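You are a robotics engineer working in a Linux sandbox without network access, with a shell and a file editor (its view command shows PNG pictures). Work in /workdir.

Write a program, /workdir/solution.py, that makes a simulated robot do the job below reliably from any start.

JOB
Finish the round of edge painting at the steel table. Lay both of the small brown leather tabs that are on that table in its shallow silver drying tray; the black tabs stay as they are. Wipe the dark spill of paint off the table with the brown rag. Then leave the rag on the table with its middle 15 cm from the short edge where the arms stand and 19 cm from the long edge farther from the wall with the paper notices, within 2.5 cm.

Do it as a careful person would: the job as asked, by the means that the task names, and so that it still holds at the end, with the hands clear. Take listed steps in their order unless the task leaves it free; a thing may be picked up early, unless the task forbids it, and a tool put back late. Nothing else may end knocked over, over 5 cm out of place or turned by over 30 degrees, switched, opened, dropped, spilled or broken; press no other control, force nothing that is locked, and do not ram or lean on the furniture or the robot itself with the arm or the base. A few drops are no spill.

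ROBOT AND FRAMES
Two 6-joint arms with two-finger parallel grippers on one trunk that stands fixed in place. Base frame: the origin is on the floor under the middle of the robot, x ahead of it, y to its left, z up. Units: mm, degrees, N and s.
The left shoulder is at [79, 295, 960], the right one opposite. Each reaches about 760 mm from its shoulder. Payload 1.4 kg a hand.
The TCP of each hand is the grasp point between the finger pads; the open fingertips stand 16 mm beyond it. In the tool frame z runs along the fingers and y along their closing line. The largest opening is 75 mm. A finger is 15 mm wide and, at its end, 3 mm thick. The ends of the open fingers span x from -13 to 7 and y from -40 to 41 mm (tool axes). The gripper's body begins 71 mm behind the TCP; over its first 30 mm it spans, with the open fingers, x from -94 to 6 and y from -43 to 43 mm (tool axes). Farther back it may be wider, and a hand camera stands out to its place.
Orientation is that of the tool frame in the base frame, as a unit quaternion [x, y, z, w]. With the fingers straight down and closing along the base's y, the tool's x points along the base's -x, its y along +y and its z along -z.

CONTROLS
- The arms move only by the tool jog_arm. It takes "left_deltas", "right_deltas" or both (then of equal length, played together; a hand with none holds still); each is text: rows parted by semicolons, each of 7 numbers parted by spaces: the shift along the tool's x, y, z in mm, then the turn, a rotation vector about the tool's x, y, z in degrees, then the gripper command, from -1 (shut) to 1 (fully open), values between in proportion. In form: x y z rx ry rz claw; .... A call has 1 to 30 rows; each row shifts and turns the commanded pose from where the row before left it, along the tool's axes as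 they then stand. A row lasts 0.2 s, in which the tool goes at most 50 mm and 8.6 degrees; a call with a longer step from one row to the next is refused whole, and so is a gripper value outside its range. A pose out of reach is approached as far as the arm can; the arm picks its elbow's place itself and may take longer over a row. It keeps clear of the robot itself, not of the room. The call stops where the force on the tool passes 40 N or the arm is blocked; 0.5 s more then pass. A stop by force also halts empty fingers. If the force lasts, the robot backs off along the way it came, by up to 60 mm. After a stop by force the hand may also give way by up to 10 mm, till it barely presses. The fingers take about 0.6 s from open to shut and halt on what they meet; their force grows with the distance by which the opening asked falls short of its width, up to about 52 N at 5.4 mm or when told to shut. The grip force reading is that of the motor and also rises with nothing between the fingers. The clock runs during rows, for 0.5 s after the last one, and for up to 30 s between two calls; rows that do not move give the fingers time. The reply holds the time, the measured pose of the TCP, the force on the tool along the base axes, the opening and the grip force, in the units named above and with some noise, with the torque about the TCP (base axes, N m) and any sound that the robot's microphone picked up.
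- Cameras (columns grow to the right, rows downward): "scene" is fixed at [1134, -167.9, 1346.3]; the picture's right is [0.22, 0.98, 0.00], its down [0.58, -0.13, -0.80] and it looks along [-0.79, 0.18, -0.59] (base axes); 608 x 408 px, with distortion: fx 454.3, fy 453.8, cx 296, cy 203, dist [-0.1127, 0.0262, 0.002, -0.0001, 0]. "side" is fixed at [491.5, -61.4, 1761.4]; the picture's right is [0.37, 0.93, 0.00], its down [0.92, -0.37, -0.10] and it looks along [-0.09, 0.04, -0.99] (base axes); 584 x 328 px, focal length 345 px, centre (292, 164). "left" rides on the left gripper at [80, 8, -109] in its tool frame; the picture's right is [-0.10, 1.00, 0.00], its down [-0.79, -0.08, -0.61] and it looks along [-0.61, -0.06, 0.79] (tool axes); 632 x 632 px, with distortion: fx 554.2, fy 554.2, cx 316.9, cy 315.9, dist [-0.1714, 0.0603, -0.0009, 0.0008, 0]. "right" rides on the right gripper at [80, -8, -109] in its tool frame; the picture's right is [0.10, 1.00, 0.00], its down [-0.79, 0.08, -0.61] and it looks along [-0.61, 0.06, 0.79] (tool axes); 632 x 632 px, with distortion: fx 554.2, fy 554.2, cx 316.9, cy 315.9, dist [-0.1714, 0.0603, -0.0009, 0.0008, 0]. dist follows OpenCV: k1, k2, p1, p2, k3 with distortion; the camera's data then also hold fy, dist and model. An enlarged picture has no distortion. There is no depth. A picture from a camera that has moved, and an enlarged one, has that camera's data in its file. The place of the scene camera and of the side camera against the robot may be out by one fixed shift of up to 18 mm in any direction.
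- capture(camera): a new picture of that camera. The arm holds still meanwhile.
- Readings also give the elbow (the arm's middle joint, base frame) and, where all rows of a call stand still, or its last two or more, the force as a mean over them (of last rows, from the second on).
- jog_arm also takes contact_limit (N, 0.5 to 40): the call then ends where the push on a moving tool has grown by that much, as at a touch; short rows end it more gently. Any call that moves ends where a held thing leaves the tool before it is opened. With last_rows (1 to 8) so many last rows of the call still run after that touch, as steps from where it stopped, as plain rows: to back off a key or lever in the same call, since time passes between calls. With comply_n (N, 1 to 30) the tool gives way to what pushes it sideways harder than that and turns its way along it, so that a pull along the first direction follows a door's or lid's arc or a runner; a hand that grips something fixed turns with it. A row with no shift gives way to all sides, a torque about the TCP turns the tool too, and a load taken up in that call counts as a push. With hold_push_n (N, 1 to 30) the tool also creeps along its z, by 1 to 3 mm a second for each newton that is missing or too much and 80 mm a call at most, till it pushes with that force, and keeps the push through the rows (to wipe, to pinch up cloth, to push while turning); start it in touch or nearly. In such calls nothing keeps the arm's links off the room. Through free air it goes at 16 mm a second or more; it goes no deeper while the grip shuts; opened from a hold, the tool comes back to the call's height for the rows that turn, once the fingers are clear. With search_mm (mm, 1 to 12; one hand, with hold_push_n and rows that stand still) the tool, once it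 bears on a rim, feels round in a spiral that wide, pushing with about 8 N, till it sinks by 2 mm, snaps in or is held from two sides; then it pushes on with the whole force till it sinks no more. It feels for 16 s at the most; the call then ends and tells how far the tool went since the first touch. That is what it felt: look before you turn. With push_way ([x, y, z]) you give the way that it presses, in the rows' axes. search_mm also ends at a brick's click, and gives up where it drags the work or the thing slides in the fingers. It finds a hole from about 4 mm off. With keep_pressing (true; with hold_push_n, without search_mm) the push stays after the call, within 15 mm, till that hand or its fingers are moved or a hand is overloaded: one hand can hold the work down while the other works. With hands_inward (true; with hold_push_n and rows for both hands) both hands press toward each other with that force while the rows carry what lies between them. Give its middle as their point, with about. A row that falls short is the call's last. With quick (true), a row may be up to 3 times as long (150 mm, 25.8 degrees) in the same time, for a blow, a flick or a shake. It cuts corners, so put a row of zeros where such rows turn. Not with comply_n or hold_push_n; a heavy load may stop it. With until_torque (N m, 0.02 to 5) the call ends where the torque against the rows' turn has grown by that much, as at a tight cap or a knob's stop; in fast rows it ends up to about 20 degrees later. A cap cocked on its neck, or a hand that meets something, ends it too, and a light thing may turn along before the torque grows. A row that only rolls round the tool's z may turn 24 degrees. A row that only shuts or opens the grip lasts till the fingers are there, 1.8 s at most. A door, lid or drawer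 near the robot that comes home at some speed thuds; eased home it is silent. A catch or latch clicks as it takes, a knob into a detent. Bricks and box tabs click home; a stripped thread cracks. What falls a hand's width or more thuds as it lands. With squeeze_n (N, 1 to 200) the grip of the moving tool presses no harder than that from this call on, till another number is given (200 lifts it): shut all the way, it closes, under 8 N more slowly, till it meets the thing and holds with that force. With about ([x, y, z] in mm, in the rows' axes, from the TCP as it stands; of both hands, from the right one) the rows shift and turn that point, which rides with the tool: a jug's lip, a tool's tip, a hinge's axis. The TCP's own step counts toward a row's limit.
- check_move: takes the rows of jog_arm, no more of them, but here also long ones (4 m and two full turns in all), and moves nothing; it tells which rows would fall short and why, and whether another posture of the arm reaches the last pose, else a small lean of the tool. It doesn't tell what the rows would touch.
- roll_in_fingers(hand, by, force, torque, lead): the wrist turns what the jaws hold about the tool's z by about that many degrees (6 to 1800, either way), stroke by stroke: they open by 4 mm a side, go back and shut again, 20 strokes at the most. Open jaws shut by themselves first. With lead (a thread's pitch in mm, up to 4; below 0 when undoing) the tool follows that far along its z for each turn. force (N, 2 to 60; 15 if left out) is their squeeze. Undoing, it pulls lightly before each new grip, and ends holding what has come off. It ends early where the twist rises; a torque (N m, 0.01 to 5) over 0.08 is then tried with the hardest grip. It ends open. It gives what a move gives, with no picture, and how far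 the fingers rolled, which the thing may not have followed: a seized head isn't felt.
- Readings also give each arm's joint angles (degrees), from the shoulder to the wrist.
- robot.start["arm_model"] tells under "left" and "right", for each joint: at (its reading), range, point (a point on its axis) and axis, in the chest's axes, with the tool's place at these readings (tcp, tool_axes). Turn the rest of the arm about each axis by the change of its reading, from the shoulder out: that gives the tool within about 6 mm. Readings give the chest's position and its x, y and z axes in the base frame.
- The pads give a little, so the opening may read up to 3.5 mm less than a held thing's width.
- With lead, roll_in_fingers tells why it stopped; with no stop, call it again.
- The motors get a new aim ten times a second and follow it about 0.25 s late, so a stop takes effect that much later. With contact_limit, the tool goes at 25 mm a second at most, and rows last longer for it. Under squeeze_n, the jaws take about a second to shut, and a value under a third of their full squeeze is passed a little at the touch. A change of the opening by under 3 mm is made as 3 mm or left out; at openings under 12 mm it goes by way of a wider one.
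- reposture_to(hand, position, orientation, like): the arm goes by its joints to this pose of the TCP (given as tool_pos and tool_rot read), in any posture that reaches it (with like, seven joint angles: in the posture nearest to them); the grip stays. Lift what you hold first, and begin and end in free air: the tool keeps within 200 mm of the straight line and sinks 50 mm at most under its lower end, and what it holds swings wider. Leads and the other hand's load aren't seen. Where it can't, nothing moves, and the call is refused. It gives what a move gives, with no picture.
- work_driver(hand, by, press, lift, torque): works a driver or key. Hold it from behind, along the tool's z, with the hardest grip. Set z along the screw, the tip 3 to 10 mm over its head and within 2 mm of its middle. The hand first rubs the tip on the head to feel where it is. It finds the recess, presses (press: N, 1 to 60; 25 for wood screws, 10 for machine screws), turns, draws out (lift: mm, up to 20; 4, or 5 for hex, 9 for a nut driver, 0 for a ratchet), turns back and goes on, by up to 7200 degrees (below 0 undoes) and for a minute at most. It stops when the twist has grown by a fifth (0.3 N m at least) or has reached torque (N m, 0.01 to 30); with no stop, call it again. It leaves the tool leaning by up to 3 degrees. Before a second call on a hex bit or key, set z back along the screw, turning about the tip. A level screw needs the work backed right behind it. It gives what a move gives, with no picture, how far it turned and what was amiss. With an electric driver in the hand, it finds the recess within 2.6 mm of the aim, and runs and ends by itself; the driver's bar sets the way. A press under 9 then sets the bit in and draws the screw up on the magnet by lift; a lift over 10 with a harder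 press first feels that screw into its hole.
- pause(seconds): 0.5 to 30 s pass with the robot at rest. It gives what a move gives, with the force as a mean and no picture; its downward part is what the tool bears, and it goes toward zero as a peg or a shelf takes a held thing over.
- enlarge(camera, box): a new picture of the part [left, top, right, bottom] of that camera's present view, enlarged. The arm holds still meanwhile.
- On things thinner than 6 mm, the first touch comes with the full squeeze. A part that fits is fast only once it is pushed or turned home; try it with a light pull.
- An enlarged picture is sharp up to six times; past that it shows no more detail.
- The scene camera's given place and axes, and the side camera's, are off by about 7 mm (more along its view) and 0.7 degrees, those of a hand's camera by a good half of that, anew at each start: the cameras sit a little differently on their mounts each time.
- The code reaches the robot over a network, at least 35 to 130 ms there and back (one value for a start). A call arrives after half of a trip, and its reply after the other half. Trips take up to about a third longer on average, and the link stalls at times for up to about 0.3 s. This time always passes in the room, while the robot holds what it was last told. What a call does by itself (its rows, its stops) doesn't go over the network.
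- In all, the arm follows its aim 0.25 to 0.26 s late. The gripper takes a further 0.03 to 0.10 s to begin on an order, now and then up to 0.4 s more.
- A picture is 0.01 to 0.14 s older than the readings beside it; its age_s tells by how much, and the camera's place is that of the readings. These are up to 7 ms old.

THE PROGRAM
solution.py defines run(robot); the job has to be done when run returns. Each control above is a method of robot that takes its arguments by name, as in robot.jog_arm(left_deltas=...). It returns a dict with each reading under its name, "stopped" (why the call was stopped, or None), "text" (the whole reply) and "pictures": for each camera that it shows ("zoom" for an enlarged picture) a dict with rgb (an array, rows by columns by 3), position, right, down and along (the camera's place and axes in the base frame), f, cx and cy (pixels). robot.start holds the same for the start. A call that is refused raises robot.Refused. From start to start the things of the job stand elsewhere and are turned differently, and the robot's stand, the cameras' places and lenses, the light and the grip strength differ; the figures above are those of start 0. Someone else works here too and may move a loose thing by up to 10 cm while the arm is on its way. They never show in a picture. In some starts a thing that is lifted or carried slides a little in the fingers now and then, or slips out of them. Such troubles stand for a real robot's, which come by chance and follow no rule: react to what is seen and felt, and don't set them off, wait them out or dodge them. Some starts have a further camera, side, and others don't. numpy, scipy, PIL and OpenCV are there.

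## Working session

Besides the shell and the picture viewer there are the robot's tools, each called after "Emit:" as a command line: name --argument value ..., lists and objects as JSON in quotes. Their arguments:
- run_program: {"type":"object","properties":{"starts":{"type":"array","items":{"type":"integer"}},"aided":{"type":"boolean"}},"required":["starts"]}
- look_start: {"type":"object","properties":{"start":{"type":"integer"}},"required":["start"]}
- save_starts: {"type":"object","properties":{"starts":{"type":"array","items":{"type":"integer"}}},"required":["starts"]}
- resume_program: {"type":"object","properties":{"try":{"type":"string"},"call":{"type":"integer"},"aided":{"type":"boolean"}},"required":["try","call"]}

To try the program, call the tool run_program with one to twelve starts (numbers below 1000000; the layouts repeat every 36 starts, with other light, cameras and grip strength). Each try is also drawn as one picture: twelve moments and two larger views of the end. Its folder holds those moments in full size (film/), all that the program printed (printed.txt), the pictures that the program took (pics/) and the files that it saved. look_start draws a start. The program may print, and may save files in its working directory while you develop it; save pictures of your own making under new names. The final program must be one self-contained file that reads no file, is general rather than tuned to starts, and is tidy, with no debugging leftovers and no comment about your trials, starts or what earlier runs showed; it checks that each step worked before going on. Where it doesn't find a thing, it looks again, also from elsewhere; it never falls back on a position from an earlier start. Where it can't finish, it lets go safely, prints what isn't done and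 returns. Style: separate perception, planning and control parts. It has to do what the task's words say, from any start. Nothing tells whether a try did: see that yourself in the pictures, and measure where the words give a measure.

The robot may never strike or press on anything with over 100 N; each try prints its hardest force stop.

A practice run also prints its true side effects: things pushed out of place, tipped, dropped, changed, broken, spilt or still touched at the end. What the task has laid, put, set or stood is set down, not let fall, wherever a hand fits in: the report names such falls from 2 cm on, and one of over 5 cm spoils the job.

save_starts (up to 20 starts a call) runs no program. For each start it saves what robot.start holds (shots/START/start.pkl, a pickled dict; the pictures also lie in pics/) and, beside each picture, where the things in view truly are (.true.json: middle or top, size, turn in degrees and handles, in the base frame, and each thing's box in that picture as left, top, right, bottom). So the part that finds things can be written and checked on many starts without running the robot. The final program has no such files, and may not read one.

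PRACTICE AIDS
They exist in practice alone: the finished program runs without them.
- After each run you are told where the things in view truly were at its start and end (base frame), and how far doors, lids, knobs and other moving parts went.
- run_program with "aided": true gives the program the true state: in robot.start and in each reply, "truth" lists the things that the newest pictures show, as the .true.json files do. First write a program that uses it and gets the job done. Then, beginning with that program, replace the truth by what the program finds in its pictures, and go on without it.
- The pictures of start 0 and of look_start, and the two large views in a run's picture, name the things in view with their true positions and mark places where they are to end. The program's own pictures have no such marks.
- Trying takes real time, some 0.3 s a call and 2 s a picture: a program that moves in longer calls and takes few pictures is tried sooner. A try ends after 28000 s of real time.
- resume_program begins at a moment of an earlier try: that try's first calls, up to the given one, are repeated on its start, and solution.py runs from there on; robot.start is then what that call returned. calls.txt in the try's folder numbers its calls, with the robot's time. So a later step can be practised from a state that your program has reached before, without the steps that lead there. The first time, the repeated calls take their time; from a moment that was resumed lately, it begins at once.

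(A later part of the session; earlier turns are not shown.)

Emit:
run_program --starts '[1021,1013,2032,2033,2034,2035,2036,2037,2038,2039,2040,2041]'

```text
start 1021: the program ran to its end; ended at 565 s after 717 calls; force stops 0; side effects: none; picture: runs/051_start1021/film.png
truly, at the start (base frame, mm): leather tab middle [342.0, -135.0, 751.0], turned -90.0 degrees; drying tray middle [550.0, -295.0, 758.0], turned 0.0 degrees; leather tab middle [372.0, -65.0, 751.0], turned -90.0 degrees; wiping rag middle [386.0, 93.0, 760.0], its own corners [[307.0, 137.0, 759.0], [312.0, 41.0, 762.0], [460.0, 20.0, 757.0], [452.0, 113.0, 760.0]], 39% lying open; steel table top [880.0, 30.0, 750.0], turned -90.0 degrees; pink paint box flap middle [314.0, -202.0, 807.0], turned to -0.0 degrees (shut 0.0, open 115.0); leather tab middle [449.0, 26.0, 751.0], turned -45.0 degrees; leather tab middle [290.0, -118.0, 751.0], turned -58.0 degrees; leather tab middle [274.0, -43.0, 751.0], turned -88.0 degrees; leather tab middle [296.0, -36.0, 751.0], turned -66.0 degrees; leather tab middle [320.0, -47.0, 751.0], turned -68.0 degrees; leather tab middle [389.0, -23.0, 751.0], turned -40.0 degrees; edge paint box middle [310.0, -244.0, 788.0], turned -95.0 degrees; leather tab middle [432.0, -20.0, 754.0], turned 33.0 degrees; leather tab middle [420.0, -25.0, 752.0], turned 75.0 degrees; leather tab middle [469.0, -8.0, 758.0], turned 1.0 degrees
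truly, at the end (base frame, mm): leather tab middle [344.0, -134.0, 758.0], turned -92.0 degrees; drying tray middle [550.0, -295.0, 758.0], turned 0.0 degrees; leather tab middle [505.0, -287.0, 753.0], turned -178.0 degrees; wiping rag middle [402.0, 216.0, 760.0], its own corners [[329.0, 263.0, 759.0], [327.0, 162.0, 761.0], [473.0, 142.0, 762.0], [470.0, 235.0, 759.0]], 40% lying open; steel table top [880.0, 30.0, 750.0], turned -90.0 degrees; pink box roller middle [308.0, -274.0, 794.0], turned to 0.0 degrees (shut 0.0, open 360.0); edge paint box middle [310.0, -244.0, 788.0], turned -95.0 degrees; pink paint box flap middle [314.0, -202.0, 807.0], turned to -0.0 degrees (shut 0.0, open 115.0); round bamboo stand middle [324.0, -249.0, 759.0], turned -90.0 degrees; leather tab middle [410.0, -194.0, 761.0], turned 11.0 degrees; leather tab middle [393.0, -188.0, 755.0], turned -30.0 degrees; leather tab middle [434.0, -214.0, 753.0], turned -29.0 degrees; leather tab middle [420.0, -203.0, 753.0], turned 18.0 degrees; leather tab middle [372.0, -171.0, 753.0], turned -53.0 degrees; leather tab middle [423.0, -196.0, 759.0], turned -12.0 degrees; leather tab middle [418.0, -185.0, 757.0], turned -88.0 degrees
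truly, parts that move: pink paint box flap turns from 0 (shut) to 115 (open) degrees: -0 at the start, -0 to -0 on the way, -0 at the end; pink box roller turns from 0 (shut) to 360 (open) degrees: 0 at the start, 0 to 0 on the way, 0 at the end
Tabs: the fingers missed the tab.
Tabs: no further brown tab was found.
Tabs: no further brown tab was found.
Tabs: no further brown tab was found.
Not done: not both brown tabs are in the tray.
t 564.6 calls 717

start 1013: the program ran to its end; ended at 340 s after 377 calls; force stops 0; side effects: none; picture: runs/051_start1013/film.png
truly, at the start (base frame, mm): leather tab middle [367.0, -85.0, 751.0], turned -106.0 degrees; drying tray middle [600.0, -245.0, 758.0], turned 0.0 degrees; leather tab middle [422.0, -15.0, 751.0], turned -90.0 degrees; wiping rag middle [436.0, 143.0, 760.0], its own corners [[357.0, 187.0, 759.0], [362.0, 91.0, 762.0], [510.0, 70.0, 757.0], [502.0, 163.0, 760.0]], 39% lying open; pink paint box flap middle [364.0, -152.0, 807.0], turned to -0.0 degrees (shut 0.0, open 115.0); leather tab middle [340.0, -68.0, 751.0], turned -58.0 degrees; edge paint box middle [360.0, -194.0, 788.0], turned -95.0 degrees; pink box roller middle [358.0, -224.0, 794.0], turned to 0.0 degrees (shut 0.0, open 360.0); leather tab middle [419.0, -96.0, 754.0], turned -45.0 degrees; leather tab middle [432.0, -76.0, 759.0], turned 2.0 degrees; leather tab middle [423.0, -82.0, 753.0], turned -13.0 degrees; leather tab middle [429.0, -78.0, 755.0], turned -7.0 degrees; leather tab middle [425.0, -118.0, 755.0], turned -63.0 degrees; leather tab middle [324.0, 7.0, 751.0], turned -88.0 degrees; leather tab middle [426.0, -52.0, 754.0], turned 37.0 degrees; leather tab middle [370.0, 3.0, 751.0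], turned -68.0 degrees
truly, at the end (base frame, mm): leather tab middle [626.0, -239.0, 753.0], turned -173.0 degrees; drying tray middle [601.0, -241.0, 758.0], turned 1.0 degrees; leather tab middle [559.0, -249.0, 753.0], turned -169.0 degrees; wiping rag middle [447.0, 271.0, 760.0], its own corners [[374.0, 318.0, 759.0], [372.0, 218.0, 761.0], [518.0, 199.0, 765.0], [514.0, 290.0, 759.0]], 40% lying open; steel table top [930.0, 80.0, 750.0], turned -90.0 degrees; pink box roller middle [358.0, -224.0, 794.0], turned to 0.0 degrees (shut 0.0, open 360.0); edge paint box middle [360.0, -194.0, 788.0], turned -95.0 degrees; round bamboo stand middle [374.0, -199.0, 759.0], turned -90.0 degrees; pink paint box flap middle [364.0, -152.0, 807.0], turned to -0.0 degrees (shut 0.0, open 115.0); leather tab middle [444.0, -136.0, 755.0], turned -35.0 degrees; leather tab middle [460.0, -144.0, 761.0], turned 11.0 degrees; leather tab middle [470.0, -153.0, 753.0], turned 18.0 degrees; leather tab middle [484.0, -164.0, 753.0], turned -30.0 degrees; leather tab middle [425.0, -118.0, 755.0], turned -63.0 degrees; leather tab middle [473.0, -146.0, 759.0], turned -12.0 degrees; leather tab middle [439.0, -123.0, 752.0], turned 10.0 degrees
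truly, parts that move: pink paint box flap turns from 0 (shut) to 115 (open) degrees: -0 at the start, -0 to -0 on the way, -0 at the end; pink box roller turns from 0 (shut) to 360 (open) degrees: 0 at the start, 0 to 0 on the way, 0 at the end
Done.
t 339.8 calls 377

start 2032: the program ran to its end; ended at 358 s after 367 calls; force stops 0; side effects: none; picture: runs/051_start2032/film.png
truly, at the start (base frame, mm): leather tab middle [392.0, -85.0, 751.0], turned -90.0 degrees; drying tray middle [600.0, -245.0, 758.0], turned 0.0 degrees; leather tab middle [410.0, -7.0, 751.0], turned 91.0 degrees; wiping rag middle [436.0, 143.0, 760.0], its own corners [[357.0, 187.0, 759.0], [362.0, 91.0, 762.0], [510.0, 70.0, 757.0], [502.0, 163.0, 760.0]], 39% lying open; pink box roller middle [358.0, -224.0, 794.0], turned to 0.0 degrees (shut 0.0, open 360.0); leather tab middle [347.0, 14.0, 751.0], turned -66.0 degrees; leather tab middle [324.0, 7.0, 751.0], turned -88.0 degrees; edge paint box middle [360.0, -194.0, 788.0], turned -95.0 degrees; leather tab middle [370.0, 3.0, 751.0], turned -68.0 degrees; leather tab middle [439.0, 27.0, 751.0], turned -40.0 degrees; leather tab middle [499.0, 76.0, 751.0], turned -45.0 degrees; leather tab middle [447.0, 14.0, 753.0], turned -79.0 degrees; leather tab middle [470.0, 25.0, 752.0], turned 75.0 degrees; leather tab middle [482.0, 30.0, 754.0], turned 33.0 degrees; round bamboo stand middle [374.0, -199.0, 759.0], turned -90.0 degrees; pink paint box flap middle [364.0, -152.0, 807.0], turned to -0.0 degrees (shut 0.0, open 115.0)
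truly, at the end (base frame, mm): leather tab middle [626.0, -246.0, 753.0], turned -173.0 degrees; drying tray middle [600.0, -245.0, 758.0], turned 0.0 degrees; leather tab middle [559.0, -238.0, 753.0], turned 7.0 degrees; wiping rag middle [442.0, 275.0, 760.0], its own corners [[363.0, 316.0, 759.0], [374.0, 216.0, 758.0], [523.0, 213.0, 759.0], [506.0, 302.0, 759.0]], 40% lying open; steel table top [930.0, 80.0, 750.0], turned -90.0 degrees; pink box roller middle [358.0, -224.0, 794.0], turned to 0.0 degrees (shut 0.0, open 360.0); edge paint box middle [360.0, -194.0, 788.0], turned -95.0 degrees; round bamboo stand middle [374.0, -199.0, 759.0], turned -90.0 degrees; pink paint box flap middle [364.0, -152.0, 807.0], turned to -0.0 degrees (shut 0.0, open 115.0); leather tab middle [444.0, -137.0, 755.0], turned -35.0 degrees; leather tab middle [460.0, -144.0, 761.0], turned 11.0 degrees; leather tab middle [470.0, -153.0, 753.0], turned 18.0 degrees; leather tab middle [484.0, -164.0, 753.0], turned -30.0 degrees; leather tab middle [425.0, -118.0, 755.0], turned -63.0 degrees; leather tab middle [473.0, -146.0, 759.0], turned -12.0 degrees; leather tab middle [439.0, -123.0, 752.0], turned 10.0 degrees
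truly, parts that move: pink box roller turns from 0 (shut) to 360 (open) degrees: 0 at the start, 0 to 0 on the way, 0 at the end; pink paint box flap turns from 0 (shut) to 115 (open) degrees: -0 at the start, -0 to -0 on the way, -0 at the end
Done.
t 357.5 calls 367

start 2033: the program ran to its end; ended at 324 s after 354 calls; force stops 0; side effects: none; picture: runs/051_start2033/film.png
truly, at the start (base frame, mm): leather tab middle [342.0, -35.0, 751.0], turned -90.0 degrees; drying tray middle [550.0, -195.0, 758.0], turned 0.0 degrees; leather tab middle [372.0, 35.0, 751.0], turned -90.0 degrees; wiping rag middle [386.0, 193.0, 760.0], its own corners [[307.0, 237.0, 759.0], [312.0, 141.0, 762.0], [460.0, 120.0, 757.0], [452.0, 213.0, 760.0]], 39% lying open; steel table top [880.0, 130.0, 750.0], turned -90.0 degrees; pink paint box flap middle [314.0, -102.0, 807.0], turned to -0.0 degrees (shut 0.0, open 115.0); edge paint box middle [310.0, -144.0, 788.0], turned -95.0 degrees; leather tab middle [290.0, -18.0, 751.0], turned -58.0 degrees; pink box roller middle [308.0, -174.0, 794.0], turned to 0.0 degrees (shut 0.0, open 360.0); leather tab middle [369.0, -46.0, 754.0], turned -45.0 degrees; leather tab middle [274.0, 57.0, 751.0], turned -88.0 degrees; leather tab middle [382.0, -26.0, 759.0], turned 2.0 degrees; leather tab middle [373.0, -32.0, 753.0], turned -13.0 degrees; leather tab middle [379.0, -28.0, 755.0], turned -7.0 degrees; leather tab middle [375.0, -68.0, 755.0], turned -63.0 degrees; leather tab middle [320.0, 53.0, 751.0], turned -68.0 degrees
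truly, at the end (base frame, mm): leather tab middle [579.0, -190.0, 753.0], turned -167.0 degrees; drying tray middle [549.0, -192.0, 758.0], turned 0.0 degrees; leather tab middle [507.0, -190.0, 753.0], turned -165.0 degrees; wiping rag middle [399.0, 328.0, 760.0], its own corners [[325.0, 376.0, 759.0], [324.0, 276.0, 761.0], [469.0, 256.0, 765.0], [466.0, 347.0, 759.0]], 40% lying open; steel table top [880.0, 130.0, 750.0], turned -90.0 degrees; pink box roller middle [308.0, -174.0, 794.0], turned to 0.0 degrees (shut 0.0, open 360.0); edge paint box middle [310.0, -144.0, 788.0], turned -95.0 degrees; round bamboo stand middle [324.0, -149.0, 759.0], turned -90.0 degrees; pink paint box flap middle [314.0, -102.0, 807.0], turned to -0.0 degrees (shut 0.0, open 115.0); leather tab middle [448.0, 124.0, 751.0], turned -42.0 degrees; leather tab middle [434.0, -114.0, 753.0], turned -30.0 degrees; leather tab middle [297.0, 64.0, 751.0], turned -66.0 degrees; leather tab middle [410.0, -94.0, 761.0], turned 11.0 degrees; leather tab middle [420.0, -103.0, 753.0], turned 18.0 degrees; leather tab middle [274.0, 57.0, 751.0], turned -88.0 degrees; leather tab middle [394.0, -87.0, 755.0], turned -35.0 degrees
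truly, parts that move: pink paint box flap turns from 0 (shut) to 115 (open) degrees: -0 at the start, -0 to -0 on the way, -0 at the end; pink box roller turns from 0 (shut) to 360 (open) degrees: 0 at the start, 0 to 0 on the way, 0 at the end
Done.
t 324.2 calls 354

start 2034: the program ran to its end; ended at 327 s after 351 calls; force stops 0; side effects: none; picture: runs/051_start2034/film.png
truly, at the start (base frame, mm): leather tab middle [323.0, -75.0, 751.0], turned -168.0 degrees; drying tray middle [550.0, -245.0, 758.0], turned 0.0 degrees; leather tab middle [372.0, -15.0, 751.0], turned -90.0 degrees; wiping rag middle [386.0, 143.0, 760.0], its own corners [[307.0, 187.0, 759.0], [312.0, 91.0, 762.0], [460.0, 70.0, 757.0], [452.0, 163.0, 760.0]], 39% lying open; steel table top [880.0, 80.0, 750.0], turned -90.0 degrees; pink paint box flap middle [314.0, -152.0, 807.0], turned to -0.0 degrees (shut 0.0, open 115.0); edge paint box middle [310.0, -194.0, 788.0], turned -95.0 degrees; pink box roller middle [308.0, -224.0, 794.0], turned to 0.0 degrees (shut 0.0, open 360.0); leather tab middle [369.0, -96.0, 754.0], turned -45.0 degrees; leather tab middle [290.0, -68.0, 751.0], turned -58.0 degrees; leather tab middle [382.0, -76.0, 759.0], turned 2.0 degrees; leather tab middle [375.0, -118.0, 755.0], turned -63.0 degrees; leather tab middle [379.0, -78.0, 755.0], turned -7.0 degrees; leather tab middle [393.0, -99.0, 759.0], turned -43.0 degrees; leather tab middle [373.0, -82.0, 753.0], turned -13.0 degrees; leather tab middle [391.0, -95.0, 756.0], turned 31.0 degrees
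truly, at the end (base frame, mm): leather tab middle [577.0, -239.0, 753.0], turned -175.0 degrees; drying tray middle [549.0, -241.0, 758.0], turned -1.0 degrees; leather tab middle [512.0, -241.0, 753.0], turned -177.0 degrees; wiping rag middle [398.0, 275.0, 760.0], its own corners [[324.0, 323.0, 759.0], [322.0, 225.0, 762.0], [470.0, 203.0, 761.0], [464.0, 295.0, 759.0]], 40% lying open; steel table top [880.0, 80.0, 750.0], turned -90.0 degrees; pink box roller middle [308.0, -224.0, 794.0], turned to 0.0 degrees (shut 0.0, open 360.0); edge paint box middle [310.0, -194.0, 788.0], turned -95.0 degrees; round bamboo stand middle [324.0, -199.0, 759.0], turned -90.0 degrees; pink paint box flap middle [314.0, -152.0, 807.0], turned to -0.0 degrees (shut 0.0, open 115.0); leather tab middle [410.0, -144.0, 761.0], turned 11.0 degrees; leather tab middle [434.0, -164.0, 753.0], turned -30.0 degrees; leather tab middle [420.0, -153.0, 753.0], turned 18.0 degrees; leather tab middle [394.0, -136.0, 755.0], turned -35.0 degrees; leather tab middle [423.0, -146.0, 759.0], turned -12.0 degrees; leather tab middle [375.0, -118.0, 755.0], turned -63.0 degrees; leather tab middle [389.0, -123.0, 752.0], turned 10.0 degrees
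truly, parts that move: pink paint box flap turns from 0 (shut) to 115 (open) degrees: -0 at the start, -0 to -0 on the way, -0 at the end; pink box roller turns from 0 (shut) to 360 (open) degrees: 0 at the start, 0 to 0 on the way, 0 at the end
Done.
t 327.3 calls 351

start 2035: the program ran to its end; ended at 353 s after 404 calls; force stops 0; side effects: none; picture: runs/051_start2035/film.png
truly, at the start (base frame, mm): leather tab middle [442.0, -85.0, 751.0], turned -90.0 degrees; drying tray middle [650.0, -245.0, 758.0], turned 0.0 degrees; leather tab middle [472.0, -15.0, 751.0], turned -90.0 degrees; wiping rag middle [486.0, 143.0, 760.0], its own corners [[407.0, 187.0, 759.0], [412.0, 91.0, 762.0], [560.0, 70.0, 757.0], [552.0, 163.0, 760.0]], 39% lying open; steel table top [980.0, 80.0, 750.0], turned -90.0 degrees; pink paint box flap middle [414.0, -152.0, 807.0], turned to -0.0 degrees (shut 0.0, open 115.0); leather tab middle [390.0, -68.0, 751.0], turned -58.0 degrees; edge paint box middle [410.0, -194.0, 788.0], turned -95.0 degrees; leather tab middle [374.0, 7.0, 751.0], turned -88.0 degrees; pink box roller middle [408.0, -224.0, 794.0], turned to 0.0 degrees (shut 0.0, open 360.0); leather tab middle [397.0, 14.0, 751.0], turned -66.0 degrees; leather tab middle [420.0, 3.0, 751.0], turned -68.0 degrees; leather tab middle [469.0, -96.0, 754.0], turned -45.0 degrees; round bamboo stand middle [424.0, -199.0, 759.0], turned -90.0 degrees; leather tab middle [473.0, -82.0, 753.0], turned -13.0 degrees; leather tab middle [482.0, -76.0, 759.0], turned 2.0 degrees
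truly, at the end (base frame, mm): leather tab middle [614.0, -249.0, 753.0], turned -84.0 degrees; drying tray middle [650.0, -248.0, 758.0], turned 0.0 degrees; leather tab middle [692.0, -251.0, 753.0], turned -176.0 degrees; wiping rag middle [498.0, 274.0, 760.0], its own corners [[428.0, 325.0, 759.0], [421.0, 225.0, 762.0], [564.0, 198.0, 764.0], [566.0, 290.0, 759.0]], 40% lying open; steel table top [980.0, 80.0, 750.0], turned -90.0 degrees; pink box roller middle [408.0, -224.0, 794.0], turned to 0.0 degrees (shut 0.0, open 360.0); edge paint box middle [410.0, -194.0, 788.0], turned -95.0 degrees; round bamboo stand middle [424.0, -199.0, 759.0], turned -90.0 degrees; pink paint box flap middle [414.0, -152.0, 807.0], turned to -0.0 degrees (shut 0.0, open 115.0); leather tab middle [494.0, -137.0, 755.0], turned -35.0 degrees; leather tab middle [475.0, -118.0, 755.0], turned -63.0 degrees; leather tab middle [510.0, -144.0, 761.0], turned 11.0 degrees; leather tab middle [390.0, -68.0, 751.0], turned -58.0 degrees; leather tab middle [534.0, -164.0, 753.0], turned -30.0 degrees; leather tab middle [523.0, -146.0, 759.0], turned -12.0 degrees; leather tab middle [469.0, -96.0, 755.0], turned -45.0 degrees
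truly, parts that move: pink paint box flap turns from 0 (shut) to 115 (open) degrees: -0 at the start, -0 to -0 on the way, -0 at the end; pink box roller turns from 0 (shut) to 360 (open) degrees: 0 at the start, 0 to 0 on the way, 0 at the end
Done.
t 353.3 calls 404

start 2036: the program ran to its end; ended at 356 s after 378 calls; force stops 0; side effects: none; picture: runs/051_start2036/film.png
truly, at the start (base frame, mm): leather tab middle [442.0, -135.0, 751.0], turned -90.0 degrees; drying tray middle [650.0, -295.0, 758.0], turned 0.0 degrees; leather tab middle [472.0, -65.0, 751.0], turned -90.0 degrees; wiping rag middle [486.0, 93.0, 760.0], its own corners [[407.0, 137.0, 759.0], [412.0, 41.0, 762.0], [560.0, 20.0, 757.0], [552.0, 113.0, 760.0]], 39% lying open; steel table top [980.0, 30.0, 750.0], turned -90.0 degrees; pink box roller middle [408.0, -274.0, 794.0], turned to 0.0 degrees (shut 0.0, open 360.0); leather tab middle [374.0, -43.0, 751.0], turned -88.0 degrees; leather tab middle [396.0, -36.0, 751.0], turned -66.0 degrees; edge paint box middle [410.0, -244.0, 788.0], turned -95.0 degrees; leather tab middle [420.0, -47.0, 751.0], turned -68.0 degrees; pink paint box flap middle [414.0, -202.0, 807.0], turned to -0.0 degrees (shut 0.0, open 115.0); round bamboo stand middle [424.0, -249.0, 759.0], turned -90.0 degrees; leather tab middle [489.0, -23.0, 751.0], turned -40.0 degrees; leather tab middle [497.0, -36.0, 753.0], turned -79.0 degrees; leather tab middle [549.0, 26.0, 751.0], turned -45.0 degrees; leather tab middle [520.0, -25.0, 752.0], turned 75.0 degrees
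truly, at the end (base frame, mm): leather tab middle [692.0, -302.0, 753.0], turned -90.0 degrees; drying tray middle [644.0, -303.0, 758.0], turned -1.0 degrees; leather tab middle [615.0, -302.0, 753.0], turned -175.0 degrees; wiping rag middle [494.0, 220.0, 760.0], its own corners [[421.0, 266.0, 759.0], [423.0, 164.0, 759.0], [567.0, 150.0, 763.0], [561.0, 241.0, 759.0]], 40% lying open; steel table top [980.0, 30.0, 750.0], turned -90.0 degrees; pink box roller middle [408.0, -274.0, 794.0], turned to 0.0 degrees (shut 0.0, open 360.0); edge paint box middle [410.0, -244.0, 788.0], turned -95.0 degrees; pink paint box flap middle [414.0, -202.0, 807.0], turned to -0.0 degrees (shut 0.0, open 115.0); round bamboo stand middle [424.0, -249.0, 759.0], turned -90.0 degrees; leather tab middle [390.0, -118.0, 751.0], turned -58.0 degrees; leather tab middle [494.0, -187.0, 755.0], turned -35.0 degrees; leather tab middle [475.0, -168.0, 755.0], turned -63.0 degrees; leather tab middle [510.0, -194.0, 761.0], turned 11.0 degrees; leather tab middle [489.0, -173.0, 752.0], turned 10.0 degrees; leather tab middle [520.0, -203.0, 753.0], turned 18.0 degrees; leather tab middle [523.0, -196.0, 759.0], turned -12.0 degrees
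truly, parts that move: pink box roller turns from 0 (shut) to 360 (open) degrees: 0 at the start, 0 to 0 on the way, 0 at the end; pink paint box flap turns from 0 (shut) to 115 (open) degrees: -0 at the start, -0 to -0 on the way, -0 at the end
Done.
t 356.3 calls 378

start 2037: the program ran to its end; ended at 338 s after 381 calls; force stops 0; side effects: none; picture: runs/051_start2037/film.png
truly, at the start (base frame, mm): leather tab middle [392.0, -135.0, 751.0], turned -90.0 degrees; drying tray middle [600.0, -295.0, 758.0], turned 0.0 degrees; leather tab middle [422.0, -65.0, 751.0], turned -90.0 degrees; wiping rag middle [436.0, 93.0, 760.0], its own corners [[357.0, 137.0, 759.0], [362.0, 41.0, 762.0], [510.0, 20.0, 757.0], [502.0, 113.0, 760.0]], 39% lying open; steel table top [930.0, 30.0, 750.0], turned -90.0 degrees; pink paint box flap middle [364.0, -202.0, 807.0], turned to -0.0 degrees (shut 0.0, open 115.0); edge paint box middle [360.0, -244.0, 788.0], turned -95.0 degrees; leather tab middle [340.0, -118.0, 751.0], turned -58.0 degrees; pink box roller middle [358.0, -274.0, 794.0], turned to 0.0 degrees (shut 0.0, open 360.0); leather tab middle [324.0, -43.0, 751.0], turned -88.0 degrees; leather tab middle [419.0, -146.0, 754.0], turned -45.0 degrees; round bamboo stand middle [374.0, -249.0, 759.0], turned -90.0 degrees; leather tab middle [346.0, -36.0, 751.0], turned -66.0 degrees; leather tab middle [370.0, -47.0, 751.0], turned -68.0 degrees; leather tab middle [432.0, -126.0, 759.0], turned 2.0 degrees; leather tab middle [425.0, -168.0, 755.0], turned -63.0 degrees
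truly, at the end (base frame, mm): leather tab middle [616.0, -293.0, 753.0], turned 178.0 degrees; drying tray middle [595.0, -291.0, 758.0], turned 0.0 degrees; leather tab middle [553.0, -290.0, 753.0], turned -177.0 degrees; wiping rag middle [447.0, 227.0, 760.0], its own corners [[372.0, 273.0, 759.0], [371.0, 174.0, 761.0], [519.0, 155.0, 758.0], [515.0, 247.0, 759.0]], 40% lying open; steel table top [930.0, 30.0, 750.0], turned -90.0 degrees; pink box roller middle [358.0, -274.0, 794.0], turned to 0.0 degrees (shut 0.0, open 360.0); edge paint box middle [360.0, -244.0, 788.0], turned -95.0 degrees; pink paint box flap middle [364.0, -202.0, 807.0], turned to -0.0 degrees (shut 0.0, open 115.0); round bamboo stand middle [374.0, -249.0, 759.0], turned -90.0 degrees; leather tab middle [444.0, -187.0, 755.0], turned -35.0 degrees; leather tab middle [460.0, -194.0, 761.0], turned 11.0 degrees; leather tab middle [425.0, -168.0, 755.0], turned -63.0 degrees; leather tab middle [470.0, -203.0, 753.0], turned 18.0 degrees; leather tab middle [484.0, -214.0, 753.0], turned -30.0 degrees; leather tab middle [473.0, -196.0, 759.0], turned -12.0 degrees; leather tab middle [340.0, -118.0, 751.0], turned -58.0 degrees
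truly, parts that move: pink paint box flap turns from 0 (shut) to 115 (open) degrees: -0 at the start, -0 to -0 on the way, -0 at the end; pink box roller turns from 0 (shut) to 360 (open) degrees: 0 at the start, 0 to 0 on the way, 0 at the end
Done.
t 338.5 calls 381

start 2038: the program ran to its end; ended at 331 s after 374 calls; force stops 0; side effects: none; picture: runs/051_start2038/film.png
truly, at the start (base frame, mm): leather tab middle [392.0, -85.0, 751.0], turned -90.0 degrees; drying tray middle [600.0, -245.0, 758.0], turned 0.0 degrees; leather tab middle [422.0, -15.0, 751.0], turned -90.0 degrees; wiping rag middle [436.0, 143.0, 760.0], its own corners [[357.0, 187.0, 759.0], [362.0, 91.0, 762.0], [510.0, 70.0, 757.0], [502.0, 163.0, 760.0]], 39% lying open; steel table top [930.0, 80.0, 750.0], turned -90.0 degrees; pink paint box flap middle [364.0, -152.0, 807.0], turned to -0.0 degrees (shut 0.0, open 115.0); leather tab middle [340.0, -68.0, 751.0], turned -58.0 degrees; leather tab middle [324.0, 7.0, 751.0], turned -88.0 degrees; edge paint box middle [360.0, -194.0, 788.0], turned -95.0 degrees; leather tab middle [347.0, 14.0, 751.0], turned -66.0 degrees; pink box roller middle [358.0, -224.0, 794.0], turned to 0.0 degrees (shut 0.0, open 360.0); leather tab middle [370.0, 3.0, 751.0], turned -68.0 degrees; leather tab middle [419.0, -96.0, 754.0], turned -45.0 degrees; leather tab middle [432.0, -76.0, 759.0], turned 2.0 degrees; leather tab middle [423.0, -82.0, 753.0], turned -13.0 degrees; leather tab middle [426.0, -52.0, 754.0], turned 37.0 degrees
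truly, at the end (base frame, mm): leather tab middle [637.0, -259.0, 753.0], turned -84.0 degrees; drying tray middle [599.0, -252.0, 758.0], turned -1.0 degrees; leather tab middle [560.0, -258.0, 753.0], turned -171.0 degrees; wiping rag middle [443.0, 273.0, 760.0], its own corners [[368.0, 320.0, 759.0], [369.0, 220.0, 762.0], [514.0, 201.0, 764.0], [509.0, 293.0, 759.0]], 40% lying open; steel table top [930.0, 80.0, 750.0], turned -90.0 degrees; pink box roller middle [358.0, -224.0, 794.0], turned to 0.0 degrees (shut 0.0, open 360.0); edge paint box middle [360.0, -194.0, 788.0], turned -95.0 degrees; round bamboo stand middle [374.0, -199.0, 759.0], turned -90.0 degrees; pink paint box flap middle [364.0, -152.0, 807.0], turned to -0.0 degrees (shut 0.0, open 115.0); leather tab middle [444.0, -137.0, 755.0], turned -35.0 degrees; leather tab middle [460.0, -144.0, 761.0], turned 11.0 degrees; leather tab middle [470.0, -153.0, 753.0], turned 18.0 degrees; leather tab middle [484.0, -164.0, 753.0], turned -30.0 degrees; leather tab middle [425.0, -118.0, 755.0], turned -63.0 degrees; leather tab middle [473.0, -146.0, 759.0], turned -12.0 degrees; leather tab middle [439.0, -123.0, 752.0], turned 10.0 degrees
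truly, parts that move: pink paint box flap turns from 0 (shut) to 115 (open) degrees: -0 at the start, -0 to -0 on the way, -0 at the end; pink box roller turns from 0 (shut) to 360 (open) degrees: 0 at the start, 0 to 0 on the way, 0 at the end
Done.
t 331.1 calls 374

start 2039: the program ran to its end; ended at 345 s after 388 calls; force stops 0; side effects: none; picture: runs/051_start2039/film.png
truly, at the start (base frame, mm): leather tab middle [442.0, -85.0, 751.0], turned -90.0 degrees; drying tray middle [650.0, -245.0, 758.0], turned 0.0 degrees; leather tab middle [472.0, -15.0, 751.0], turned -90.0 degrees; wiping rag middle [486.0, 143.0, 760.0], its own corners [[407.0, 187.0, 759.0], [412.0, 91.0, 762.0], [560.0, 70.0, 757.0], [552.0, 163.0, 760.0]], 39% lying open; steel table top [980.0, 80.0, 750.0], turned -90.0 degrees; pink paint box flap middle [414.0, -152.0, 807.0], turned to -0.0 degrees (shut 0.0, open 115.0); edge paint box middle [410.0, -194.0, 788.0], turned -95.0 degrees; pink box roller middle [408.0, -224.0, 794.0], turned to 0.0 degrees (shut 0.0, open 360.0); round bamboo stand middle [424.0, -199.0, 759.0], turned -90.0 degrees; leather tab middle [390.0, -68.0, 751.0], turned -58.0 degrees; leather tab middle [475.0, -118.0, 755.0], turned -63.0 degrees; leather tab middle [469.0, -96.0, 754.0], turned -45.0 degrees; leather tab middle [473.0, -82.0, 753.0], turned -13.0 degrees; leather tab middle [484.0, -106.0, 752.0], turned 20.0 degrees; leather tab middle [489.0, -123.0, 752.0], turned 10.0 degrees; leather tab middle [482.0, -76.0, 759.0], turned 2.0 degrees
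truly, at the end (base frame, mm): leather tab middle [678.0, -235.0, 753.0], turned -169.0 degrees; drying tray middle [647.0, -249.0, 758.0], turned 0.0 degrees; leather tab middle [606.0, -247.0, 753.0], turned -176.0 degrees; wiping rag middle [495.0, 270.0, 760.0], its own corners [[423.0, 318.0, 759.0], [421.0, 218.0, 761.0], [565.0, 197.0, 764.0], [563.0, 288.0, 759.0]], 40% lying open; steel table top [980.0, 80.0, 750.0], turned -90.0 degrees; pink box roller middle [408.0, -224.0, 794.0], turned to 0.0 degrees (shut 0.0, open 360.0); edge paint box middle [410.0, -194.0, 788.0], turned -95.0 degrees; round bamboo stand middle [424.0, -199.0, 759.0], turned -90.0 degrees; pink paint box flap middle [414.0, -152.0, 807.0], turned to -0.0 degrees (shut 0.0, open 115.0); leather tab middle [494.0, -137.0, 755.0], turned -35.0 degrees; leather tab middle [510.0, -144.0, 761.0], turned 11.0 degrees; leather tab middle [475.0, -118.0, 755.0], turned -63.0 degrees; leather tab middle [390.0, -68.0, 751.0], turned -58.0 degrees; leather tab middle [489.0, -123.0, 752.0], turned 10.0 degrees; leather tab middle [534.0, -164.0, 753.0], turned -29.0 degrees; leather tab middle [523.0, -146.0, 759.0], turned -12.0 degrees
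truly, parts that move: pink paint box flap turns from 0 (shut) to 115 (open) degrees: -0 at the start, -0 to -0 on the way, -0 at the end; pink box roller turns from 0 (shut) to 360 (open) degrees: 0 at the start, 0 to 0 on the way, 0 at the end
Done.
t 344.7 calls 388

start 2040: the program ran to its end; ended at 314 s after 368 calls; force stops 0; side effects: none; picture: runs/051_start2040/film.png
truly, at the start (base frame, mm): leather tab middle [442.0, -135.0, 751.0], turned -90.0 degrees; drying tray middle [650.0, -295.0, 758.0], turned 0.0 degrees; leather tab middle [472.0, -65.0, 751.0], turned -90.0 degrees; wiping rag middle [486.0, 93.0, 760.0], its own corners [[407.0, 137.0, 759.0], [412.0, 41.0, 762.0], [560.0, 20.0, 757.0], [552.0, 113.0, 760.0]], 39% lying open; steel table top [980.0, 30.0, 750.0], turned -90.0 degrees; pink box roller middle [408.0, -274.0, 794.0], turned to 0.0 degrees (shut 0.0, open 360.0); leather tab middle [374.0, -43.0, 751.0], turned -88.0 degrees; leather tab middle [396.0, -36.0, 751.0], turned -66.0 degrees; leather tab middle [420.0, -47.0, 751.0], turned -68.0 degrees; edge paint box middle [410.0, -244.0, 788.0], turned -95.0 degrees; leather tab middle [489.0, -23.0, 751.0], turned -40.0 degrees; pink paint box flap middle [414.0, -202.0, 807.0], turned to -0.0 degrees (shut 0.0, open 115.0); leather tab middle [497.0, -36.0, 753.0], turned -79.0 degrees; round bamboo stand middle [424.0, -249.0, 759.0], turned -90.0 degrees; leather tab middle [549.0, 26.0, 751.0], turned -45.0 degrees; leather tab middle [520.0, -25.0, 752.0], turned 75.0 degrees
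truly, at the end (base frame, mm): leather tab middle [689.0, -297.0, 753.0], turned -89.0 degrees; drying tray middle [644.0, -299.0, 758.0], turned 0.0 degrees; leather tab middle [608.0, -299.0, 753.0], turned -176.0 degrees; wiping rag middle [497.0, 223.0, 760.0], its own corners [[426.0, 273.0, 759.0], [420.0, 173.0, 761.0], [566.0, 149.0, 766.0], [565.0, 239.0, 759.0]], 40% lying open; steel table top [980.0, 30.0, 750.0], turned -90.0 degrees; pink box roller middle [408.0, -274.0, 794.0], turned to 0.0 degrees (shut 0.0, open 360.0); edge paint box middle [410.0, -244.0, 788.0], turned -95.0 degrees; pink paint box flap middle [414.0, -202.0, 807.0], turned to -0.0 degrees (shut 0.0, open 115.0); round bamboo stand middle [424.0, -249.0, 759.0], turned -90.0 degrees; leather tab middle [390.0, -118.0, 751.0], turned -58.0 degrees; leather tab middle [475.0, -168.0, 755.0], turned -63.0 degrees; leather tab middle [494.0, -187.0, 755.0], turned -35.0 degrees; leather tab middle [510.0, -194.0, 761.0], turned 11.0 degrees; leather tab middle [489.0, -173.0, 752.0], turned 10.0 degrees; leather tab middle [469.0, -146.0, 754.0], turned -45.0 degrees; leather tab middle [523.0, -196.0, 759.0], turned -12.0 degrees
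truly, parts that move: pink box roller turns from 0 (shut) to 360 (open) degrees: 0 at the start, 0 to 0 on the way, 0 at the end; pink paint box flap turns from 0 (shut) to 115 (open) degrees: -0 at the start, -0 to -0 on the way, -0 at the end
Done.
t 314.2 calls 368

start 2041: the program ran to its end; ended at 338 s after 377 calls; force stops 0; side effects: none; picture: runs/051_start2041/film.png
truly, at the start (base frame, mm): leather tab middle [392.0, -135.0, 751.0], turned -90.0 degrees; drying tray middle [600.0, -295.0, 758.0], turned 0.0 degrees; leather tab middle [422.0, -65.0, 751.0], turned -90.0 degrees; wiping rag middle [436.0, 93.0, 760.0], its own corners [[357.0, 137.0, 759.0], [362.0, 41.0, 762.0], [510.0, 20.0, 757.0], [502.0, 113.0, 760.0]], 39% lying open; steel table top [930.0, 30.0, 750.0], turned -90.0 degrees; leather tab middle [346.0, -36.0, 751.0], turned -66.0 degrees; leather tab middle [324.0, -43.0, 751.0], turned -88.0 degrees; leather tab middle [370.0, -47.0, 751.0], turned -68.0 degrees; leather tab middle [439.0, -23.0, 751.0], turned -40.0 degrees; leather tab middle [447.0, -36.0, 753.0], turned -79.0 degrees; leather tab middle [499.0, 26.0, 751.0], turned -45.0 degrees; leather tab middle [470.0, -25.0, 752.0], turned 75.0 degrees; leather tab middle [482.0, -20.0, 754.0], turned 33.0 degrees; leather tab middle [465.0, -48.0, 751.0], turned -96.0 degrees; leather tab middle [340.0, -118.0, 751.0], turned -58.0 degrees; pink box roller middle [358.0, -274.0, 794.0], turned to 0.0 degrees (shut 0.0, open 360.0)
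truly, at the end (base frame, mm): leather tab middle [616.0, -287.0, 753.0], turned -179.0 degrees; drying tray middle [599.0, -292.0, 758.0], turned -1.0 degrees; leather tab middle [552.0, -289.0, 753.0], turned 179.0 degrees; wiping rag middle [447.0, 223.0, 760.0], its own corners [[374.0, 273.0, 759.0], [369.0, 174.0, 763.0], [514.0, 147.0, 765.0], [516.0, 239.0, 759.0]], 40% lying open; steel table top [930.0, 30.0, 750.0], turned -90.0 degrees; pink box roller middle [358.0, -274.0, 794.0], turned to 0.0 degrees (shut 0.0, open 360.0); edge paint box middle [360.0, -244.0, 788.0], turned -95.0 degrees; pink paint box flap middle [364.0, -202.0, 807.0], turned to -0.0 degrees (shut 0.0, open 115.0); round bamboo stand middle [374.0, -249.0, 759.0], turned -90.0 degrees; leather tab middle [444.0, -187.0, 755.0], turned -35.0 degrees; leather tab middle [460.0, -194.0, 761.0], turned 11.0 degrees; leather tab middle [425.0, -168.0, 755.0], turned -63.0 degrees; leather tab middle [470.0, -203.0, 753.0], turned 18.0 degrees; leather tab middle [484.0, -214.0, 753.0], turned -30.0 degrees; leather tab middle [473.0, -196.0, 759.0], turned -12.0 degrees; leather tab middle [340.0, -118.0, 751.0], turned -58.0 degrees
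truly, parts that move: pink box roller turns from 0 (shut) to 360 (open) degrees: 0 at the start, 0 to 0 on the way, 0 at the end; pink paint box flap turns from 0 (shut) to 115 (open) degrees: -0 at the start, -0 to -0 on the way, -0 at the end
Done.
t 338.3 calls 377
```

```bash
cd /workdir; grep -v drift_between runs/051_start1021/trace.txt | sed -n 30,130p | cut -c1-170; grep -h drift_between runs/051_*/trace.txt | awk '{print $NF}' | sort -n | awk '{a[NR]=$1} END{print NR, a[int(NR/2)], a[int(NR*.9)], a[int(NR*.95)], a[int(NR*.98)], a[NR]}'
```

```text
[ 80   70.3] set_gap None right tip [374.5 -57.4 750.3] lag [-0.1 -1.9 12.5] gap 1.8 lean 1
[ 84   73.9] is_brown_at -> True
[ 84   73.9] pick_up tip [371.9 -61.3 786.2] lag [-2.7 -3.8 -7.8] gap 1.8 lean 1
[ 86   78.8] carry_over tip [ 512.8 -296.2  792.3] lag [0.7 1.8 4.3] gap 1.8 lean 1
[ 87   78.8] find_tray -> None
[ 88   78.8] find_tray -> None
[ 95   88.1] sink_to False right tip [ 512.6 -296.4  763.5] lag [2.6 0.  7.2] gap 1.8 lean 1
[ 96   90.0] set_gap None right tip [ 512.5 -296.4  763.4] lag [2.5 0.  7.1] gap 1.8 lean 1
[104   97.7] sink_to True right tip [ 511.1 -296.5  750.9] lag [-3.5 -0.5 14.6] gap 1.8 lean 1
[105  100.5] set_gap None right tip [ 509.3 -296.4  752.4] lag [-5.2 -0.4 16.1] gap 24.8 lean 1
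[113  110.0] sink_to False right tip [ 510.6 -272.2  758.1] lag [-1.  -2.3 -1.5] gap 24.8 lean 1
[115  112.5] let_go None right tip [ 497.7 -272.2  832.4] lag [-1.4 -1.5 -6.6] gap 24.8 lean 1
[115  112.5] let_go None right tip [ 497.7 -272.2  832.4] lag [-1.4 -1.5 -6.6] gap 24.8 lean 1
[118  114.2] travel True right tip [ 464.8 -298.4  923.3] lag [ 1.6  1.3 -1.8] gap 75.0 lean 6
[121  115.4] find_tray -> Flat([ 547.9 -298.7  766. ] yaw 0 tilt [0. 0.])
[121  115.4] tabs_in_tray [array([-37.1,   7.4, -14. ])] box (array([ 333.6, -222.3,  750. ]), 9718)
[123  117.0] travel True right tip [ 473.7 -296.5  936.4] lag [-0.5  0.1  4.5] gap 75.0 lean 1
[129  119.7] travel True right tip [ 463.7 -283.8  924.1] lag [ 1.4 -1.2 -2.8] gap 75.0 lean 5
[135  122.8] travel True right tip [ 462.9 -405.1  929.6] lag [-1.4  0.4  2.7] gap 75.0 lean 7
[140  126.1] travel True right tip [ 342.  -281.   930.4] lag [ 0.9  1.4 -1.5] gap 75.0 lean 1
[145  129.4] travel True right tip [ 344.2 -137.7  838.2] lag [-2.1  1.1  2. ] gap 75.0 lean 0
[149  130.6] fit_tab -> Flat([ 342.7 -130.8  753.5] yaw -91 tilt [-0.6 -0.1])
[151  133.0] travel True right tip [ 305.7 -227.8  958.8] lag [-0.8  2.3 -3.2] gap 75.0 lean 1
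[154  134.2] survey (array([ 324.2, -222.1,  750. ]), 12219)
[155  134.2] choose_pinch Pinch(yaw 180 spot [-0. -0.] gap 22.0 m -0.3 lean -6)
[160  138.7] fit_tab -> Flat([ 340.5 -129.6  753.5] yaw -91 tilt [ 0.3 -0.7])
[161  141.4] set_gap None right tip [ 342.5 -130.7  800.2] lag [0.3 1.5 1.6] gap 22.5 lean 6
[168  149.6] sink_to False right tip [ 340.6 -131.4  763.9] lag [1.6 0.1 4.1] gap 23.0 lean 6
[172  150.7] fit_tab -> Flat([ 339.8 -129.7  752.7] yaw -91 tilt [ 0.3 -0.7])
[172  150.7] is_over True [ 0.1 -0.6 11. ] Pinch(yaw 180 spot [-0. -0.] gap 22.0 m 0.0 lean -6)
[186  164.5] sink_to True right tip [ 339.2 -132.2  750.5] lag [-3.5 -4.1 11.7] gap 22.8 lean 7
[186  164.5] reach_round tip [ 339.2 -132.2  750.5] lag [-3.5 -4.1 11.7] gap 22.8 lean 7
[187  171.1] set_gap None right tip [ 342.6 -131.7  750.1] lag [-0.3 -3.6 11.3] gap 11.4 lean 7
[188  173.8] set_gap None right tip [ 340.8 -134.   751.8] lag [-2.  -5.7 13. ] gap 15.3 lean 8
[188  173.8] pick_up TROUBLE the fingers missed the tab
[190  176.8] let_go None right tip [ 332.4 -138.   833.7] lag [ 0.3 -3.4 -5.4] gap 15.3 lean 7
[192  180.2] travel True right tip [ 482.9 -299.9  931.6] lag [ 1.5 -1.   2.3] gap 74.9 lean 1
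[195  181.3] find_tray -> Flat([ 552.8 -301.7  766. ] yaw 0 tilt [0. 0.])
[195  181.3] tabs_in_tray [array([-43.8,  10.4, -14. ])] box (array([ 324.2, -222.1,  750. ]), 12219)
[197  184.2] travel True right tip [ 309.4 -148.3  930.2] lag [ 0.2  2.3 -1.7] gap 74.9 lean 1
[202  187.3] travel True right tip [ 344.8 -127.8  839.5] lag [-2.3  0.9  3.2] gap 74.9 lean 1
[206  188.5] fit_tab -> None
[208  191.0] travel True right tip [ 347.6 -129.9  833.7] lag [-0.1 -0.5 -2.5] gap 74.9 lean 1
[212  192.2] fit_tab -> None
[214  196.0] travel True right tip [ 345.8 -127.7  833.9] lag [-1.1  0.5 -2.4] gap 74.9 lean 1
[218  197.1] fit_tab -> None
[220  200.0] travel True right tip [ 343.3 -159.8  926.7] lag [-1.8 -2.3 -5.2] gap 74.9 lean 1
[225  203.1] travel True right tip [350.1 -26.4 932.9] lag [-1.6 -0.1  1. ] gap 74.9 lean 1
[230  207.0] travel True right tip [ 344.1 -284.6  930.9] lag [ 2.9 -2.1 -1. ] gap 74.9 lean 1
[236  210.4] travel True right tip [ 464.9 -157.7  930.7] lag [-0.7  1.2  3.8] gap 74.9 lean 6
[243  213.5] travel True right tip [453.2 -38.8 923.1] lag [-3.4  2.5  3.2] gap 74.9 lean 12
[249  217.3] travel True right tip [ 461.4 -283.5  922.4] lag [-0.9 -0.9 -4.5] gap 74.9 lean 5
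[256  222.1] travel True right tip [333.8  77.6 924.6] lag [-1.7 -1.2  4.7] gap 74.9 lean 12
[261  227.3] travel True right tip [ 342.8 -406.2  932.4] lag [-1.   0.3  0.5] gap 74.9 lean 1
[270  231.6] travel True right tip [ 551.5 -166.1  905. ] lag [-2.8  2.   4.6] gap 74.9 lean 24
[279  235.7] travel True right tip [441.4  61.6 903.1] lag [ 0.5 -2.9  2.7] gap 74.9 lean 24
[285  240.9] travel True right tip [ 463.6 -402.2  929.5] lag [-0.7  3.1  2.6] gap 74.9 lean 6
[295  245.7] travel True right tip [545.7 -55.1 892.1] lag [-2.8  0.5  4. ] gap 74.9 lean 30
[303  249.6] travel True right tip [ 567.2 -281.4  915.5] lag [0.1 1.7 4.5] gap 74.9 lean 19
[312  255.2] travel True right tip [325.9 184.4 905.4] lag [-1.2  0.   4.9] gap 74.9 lean 25
[320  261.2] travel True right tip [ 570.3 -398.1  915.8] lag [1.5 3.7 4.8] gap 74.9 lean 18
[323  262.4] let_go None right tip [ 570.3 -398.1  915.8] lag [1.5 3.7 4.8] gap 74.9 lean 18
[326  264.4] travel True right tip [ 471.9 -302.   921.5] lag [ 2.7 -0.5 -3.6] gap 74.9 lean 6
[329  265.5] find_tray -> Flat([ 547.8 -298.7  766. ] yaw 0 tilt [0. 0.])
[329  265.5] tabs_in_tray [array([-37.1,   8.8, -14. ])] box (array([ 324.2, -222.1,  750. ]), 12219)
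[331  268.4] travel True right tip [ 310.6 -149.2  931.2] lag [ 1.3  1.5 -0.7] gap 74.9 lean 0
[336  271.3] travel True right tip [ 347.9 -127.3  841. ] lag [0.9 1.8 4.8] gap 74.9 lean 0
[340  272.4] fit_tab -> None
[342  275.0] travel True right tip [ 347.4 -129.7  834.1] lag [ 0.   0.1 -2.1] gap 74.9 lean 1
[346  276.1] fit_tab -> None
[348  279.9] travel True right tip [ 345.6 -127.7  833.8] lag [-1.1  0.8 -2.5] gap 74.9 lean 1
[352  281.1] fit_tab -> None
[354  283.9] travel True right tip [ 343.3 -159.4  927.9] lag [-1.8 -1.9 -4. ] gap 74.9 lean 1
[359  287.0] travel True right tip [349.6 -25.2 934.4] lag [-2.2  1.2  2.5] gap 74.9 lean 1
[364  290.9] travel True right tip [ 343.  -283.3  931.8] lag [ 1.8 -0.7 -0.1] gap 74.9 lean 1
[370  294.3] travel True right tip [ 468.3 -159.1  931. ] lag [ 2.7 -0.2  4.1] gap 74.9 lean 6
[377  297.5] travel True right tip [454.4 -41.1 923.4] lag [-2.1  0.2  3.6] gap 74.9 lean 12
[383  301.2] travel True right tip [ 461.9 -281.7  924.7] lag [-0.4  0.9 -2.2] gap 74.9 lean 5
[390  305.9] travel True right tip [332.3  78.6 925.6] lag [-3.2 -0.2  5.7] gap 74.9 lean 12
[395  310.9] travel True right tip [ 343.2 -405.7  935.4] lag [-0.5  0.7  3.5] gap 74.9 lean 0
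[404  315.3] travel True right tip [ 552.9 -166.7  906.5] lag [-1.4  1.4  6.1] gap 74.9 lean 24
[413  319.5] travel True right tip [441.4  64.3 906.8] lag [ 0.5 -0.2  6.4] gap 74.9 lean 24
[419  324.6] travel True right tip [ 466.1 -402.6  930.7] lag [1.8 2.8 3.8] gap 74.9 lean 6
[429  329.4] travel True right tip [545.3 -55.4 890.8] lag [-3.2  0.2  2.7] gap 74.9 lean 30
[437  333.2] travel True right tip [ 569.2 -281.5  918. ] lag [2.  1.6 6.9] gap 74.9 lean 19
[446  339.0] travel True right tip [323.3 184.8 905.9] lag [-3.9  0.4  5.4] gap 74.9 lean 25
[454  345.0] travel True right tip [ 572.2 -398.6  919.5] lag [3.4 3.1 8.5] gap 74.9 lean 19
[457  346.2] let_go None right tip [ 572.4 -398.4  919.8] lag [3.5 3.3 8.7] gap 74.9 lean 19
[460  348.4] travel True right tip [ 467.5 -298.3  923.1] lag [ 3.2  0.6 -2. ] gap 74.9 lean 6
[463  349.5] find_tray -> Flat([ 548.8 -297.8  766. ] yaw 0 tilt [0. 0.])
[463  349.5] tabs_in_tray [array([-38.3,   7.6, -14. ])] box (array([ 324.2, -222.1,  750. ]), 12219)
[465  352.4] travel True right tip [ 309.9 -149.5  932.5] lag [0.7 1.2 0.6] gap 74.9 lean 1
[470  355.5] travel True right tip [ 348.3 -126.5  842. ] lag [1.3 2.5 5.8] gap 74.9 lean 0
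[474  356.6] fit_tab -> None
[476  359.2] travel True right tip [ 347.3 -128.8  835. ] lag [-0.   0.8 -1.2] gap 74.9 lean 1
[480  360.4] fit_tab -> None
[482  364.2] travel True right tip [ 346.2 -128.2  834.8] lag [-0.4  0.2 -1.5] gap 74.9 lean 1
[486  365.3] fit_tab -> None
[488  368.2] travel True right tip [ 344.6 -158.8  928.5] lag [-0.5 -1.3 -3.4] gap 74.9 lean 1
[493  371.3] travel True right tip [350.2 -24.  936.7] lag [-1.5  2.3  4.8] gap 74.9 lean 1
[498  375.2] travel True right tip [ 342.7 -284.2  932.9] lag [ 1.6 -1.6  1. ] gap 74.9 lean 1
469 0.138 0.414 0.548 0.824 9.027
```

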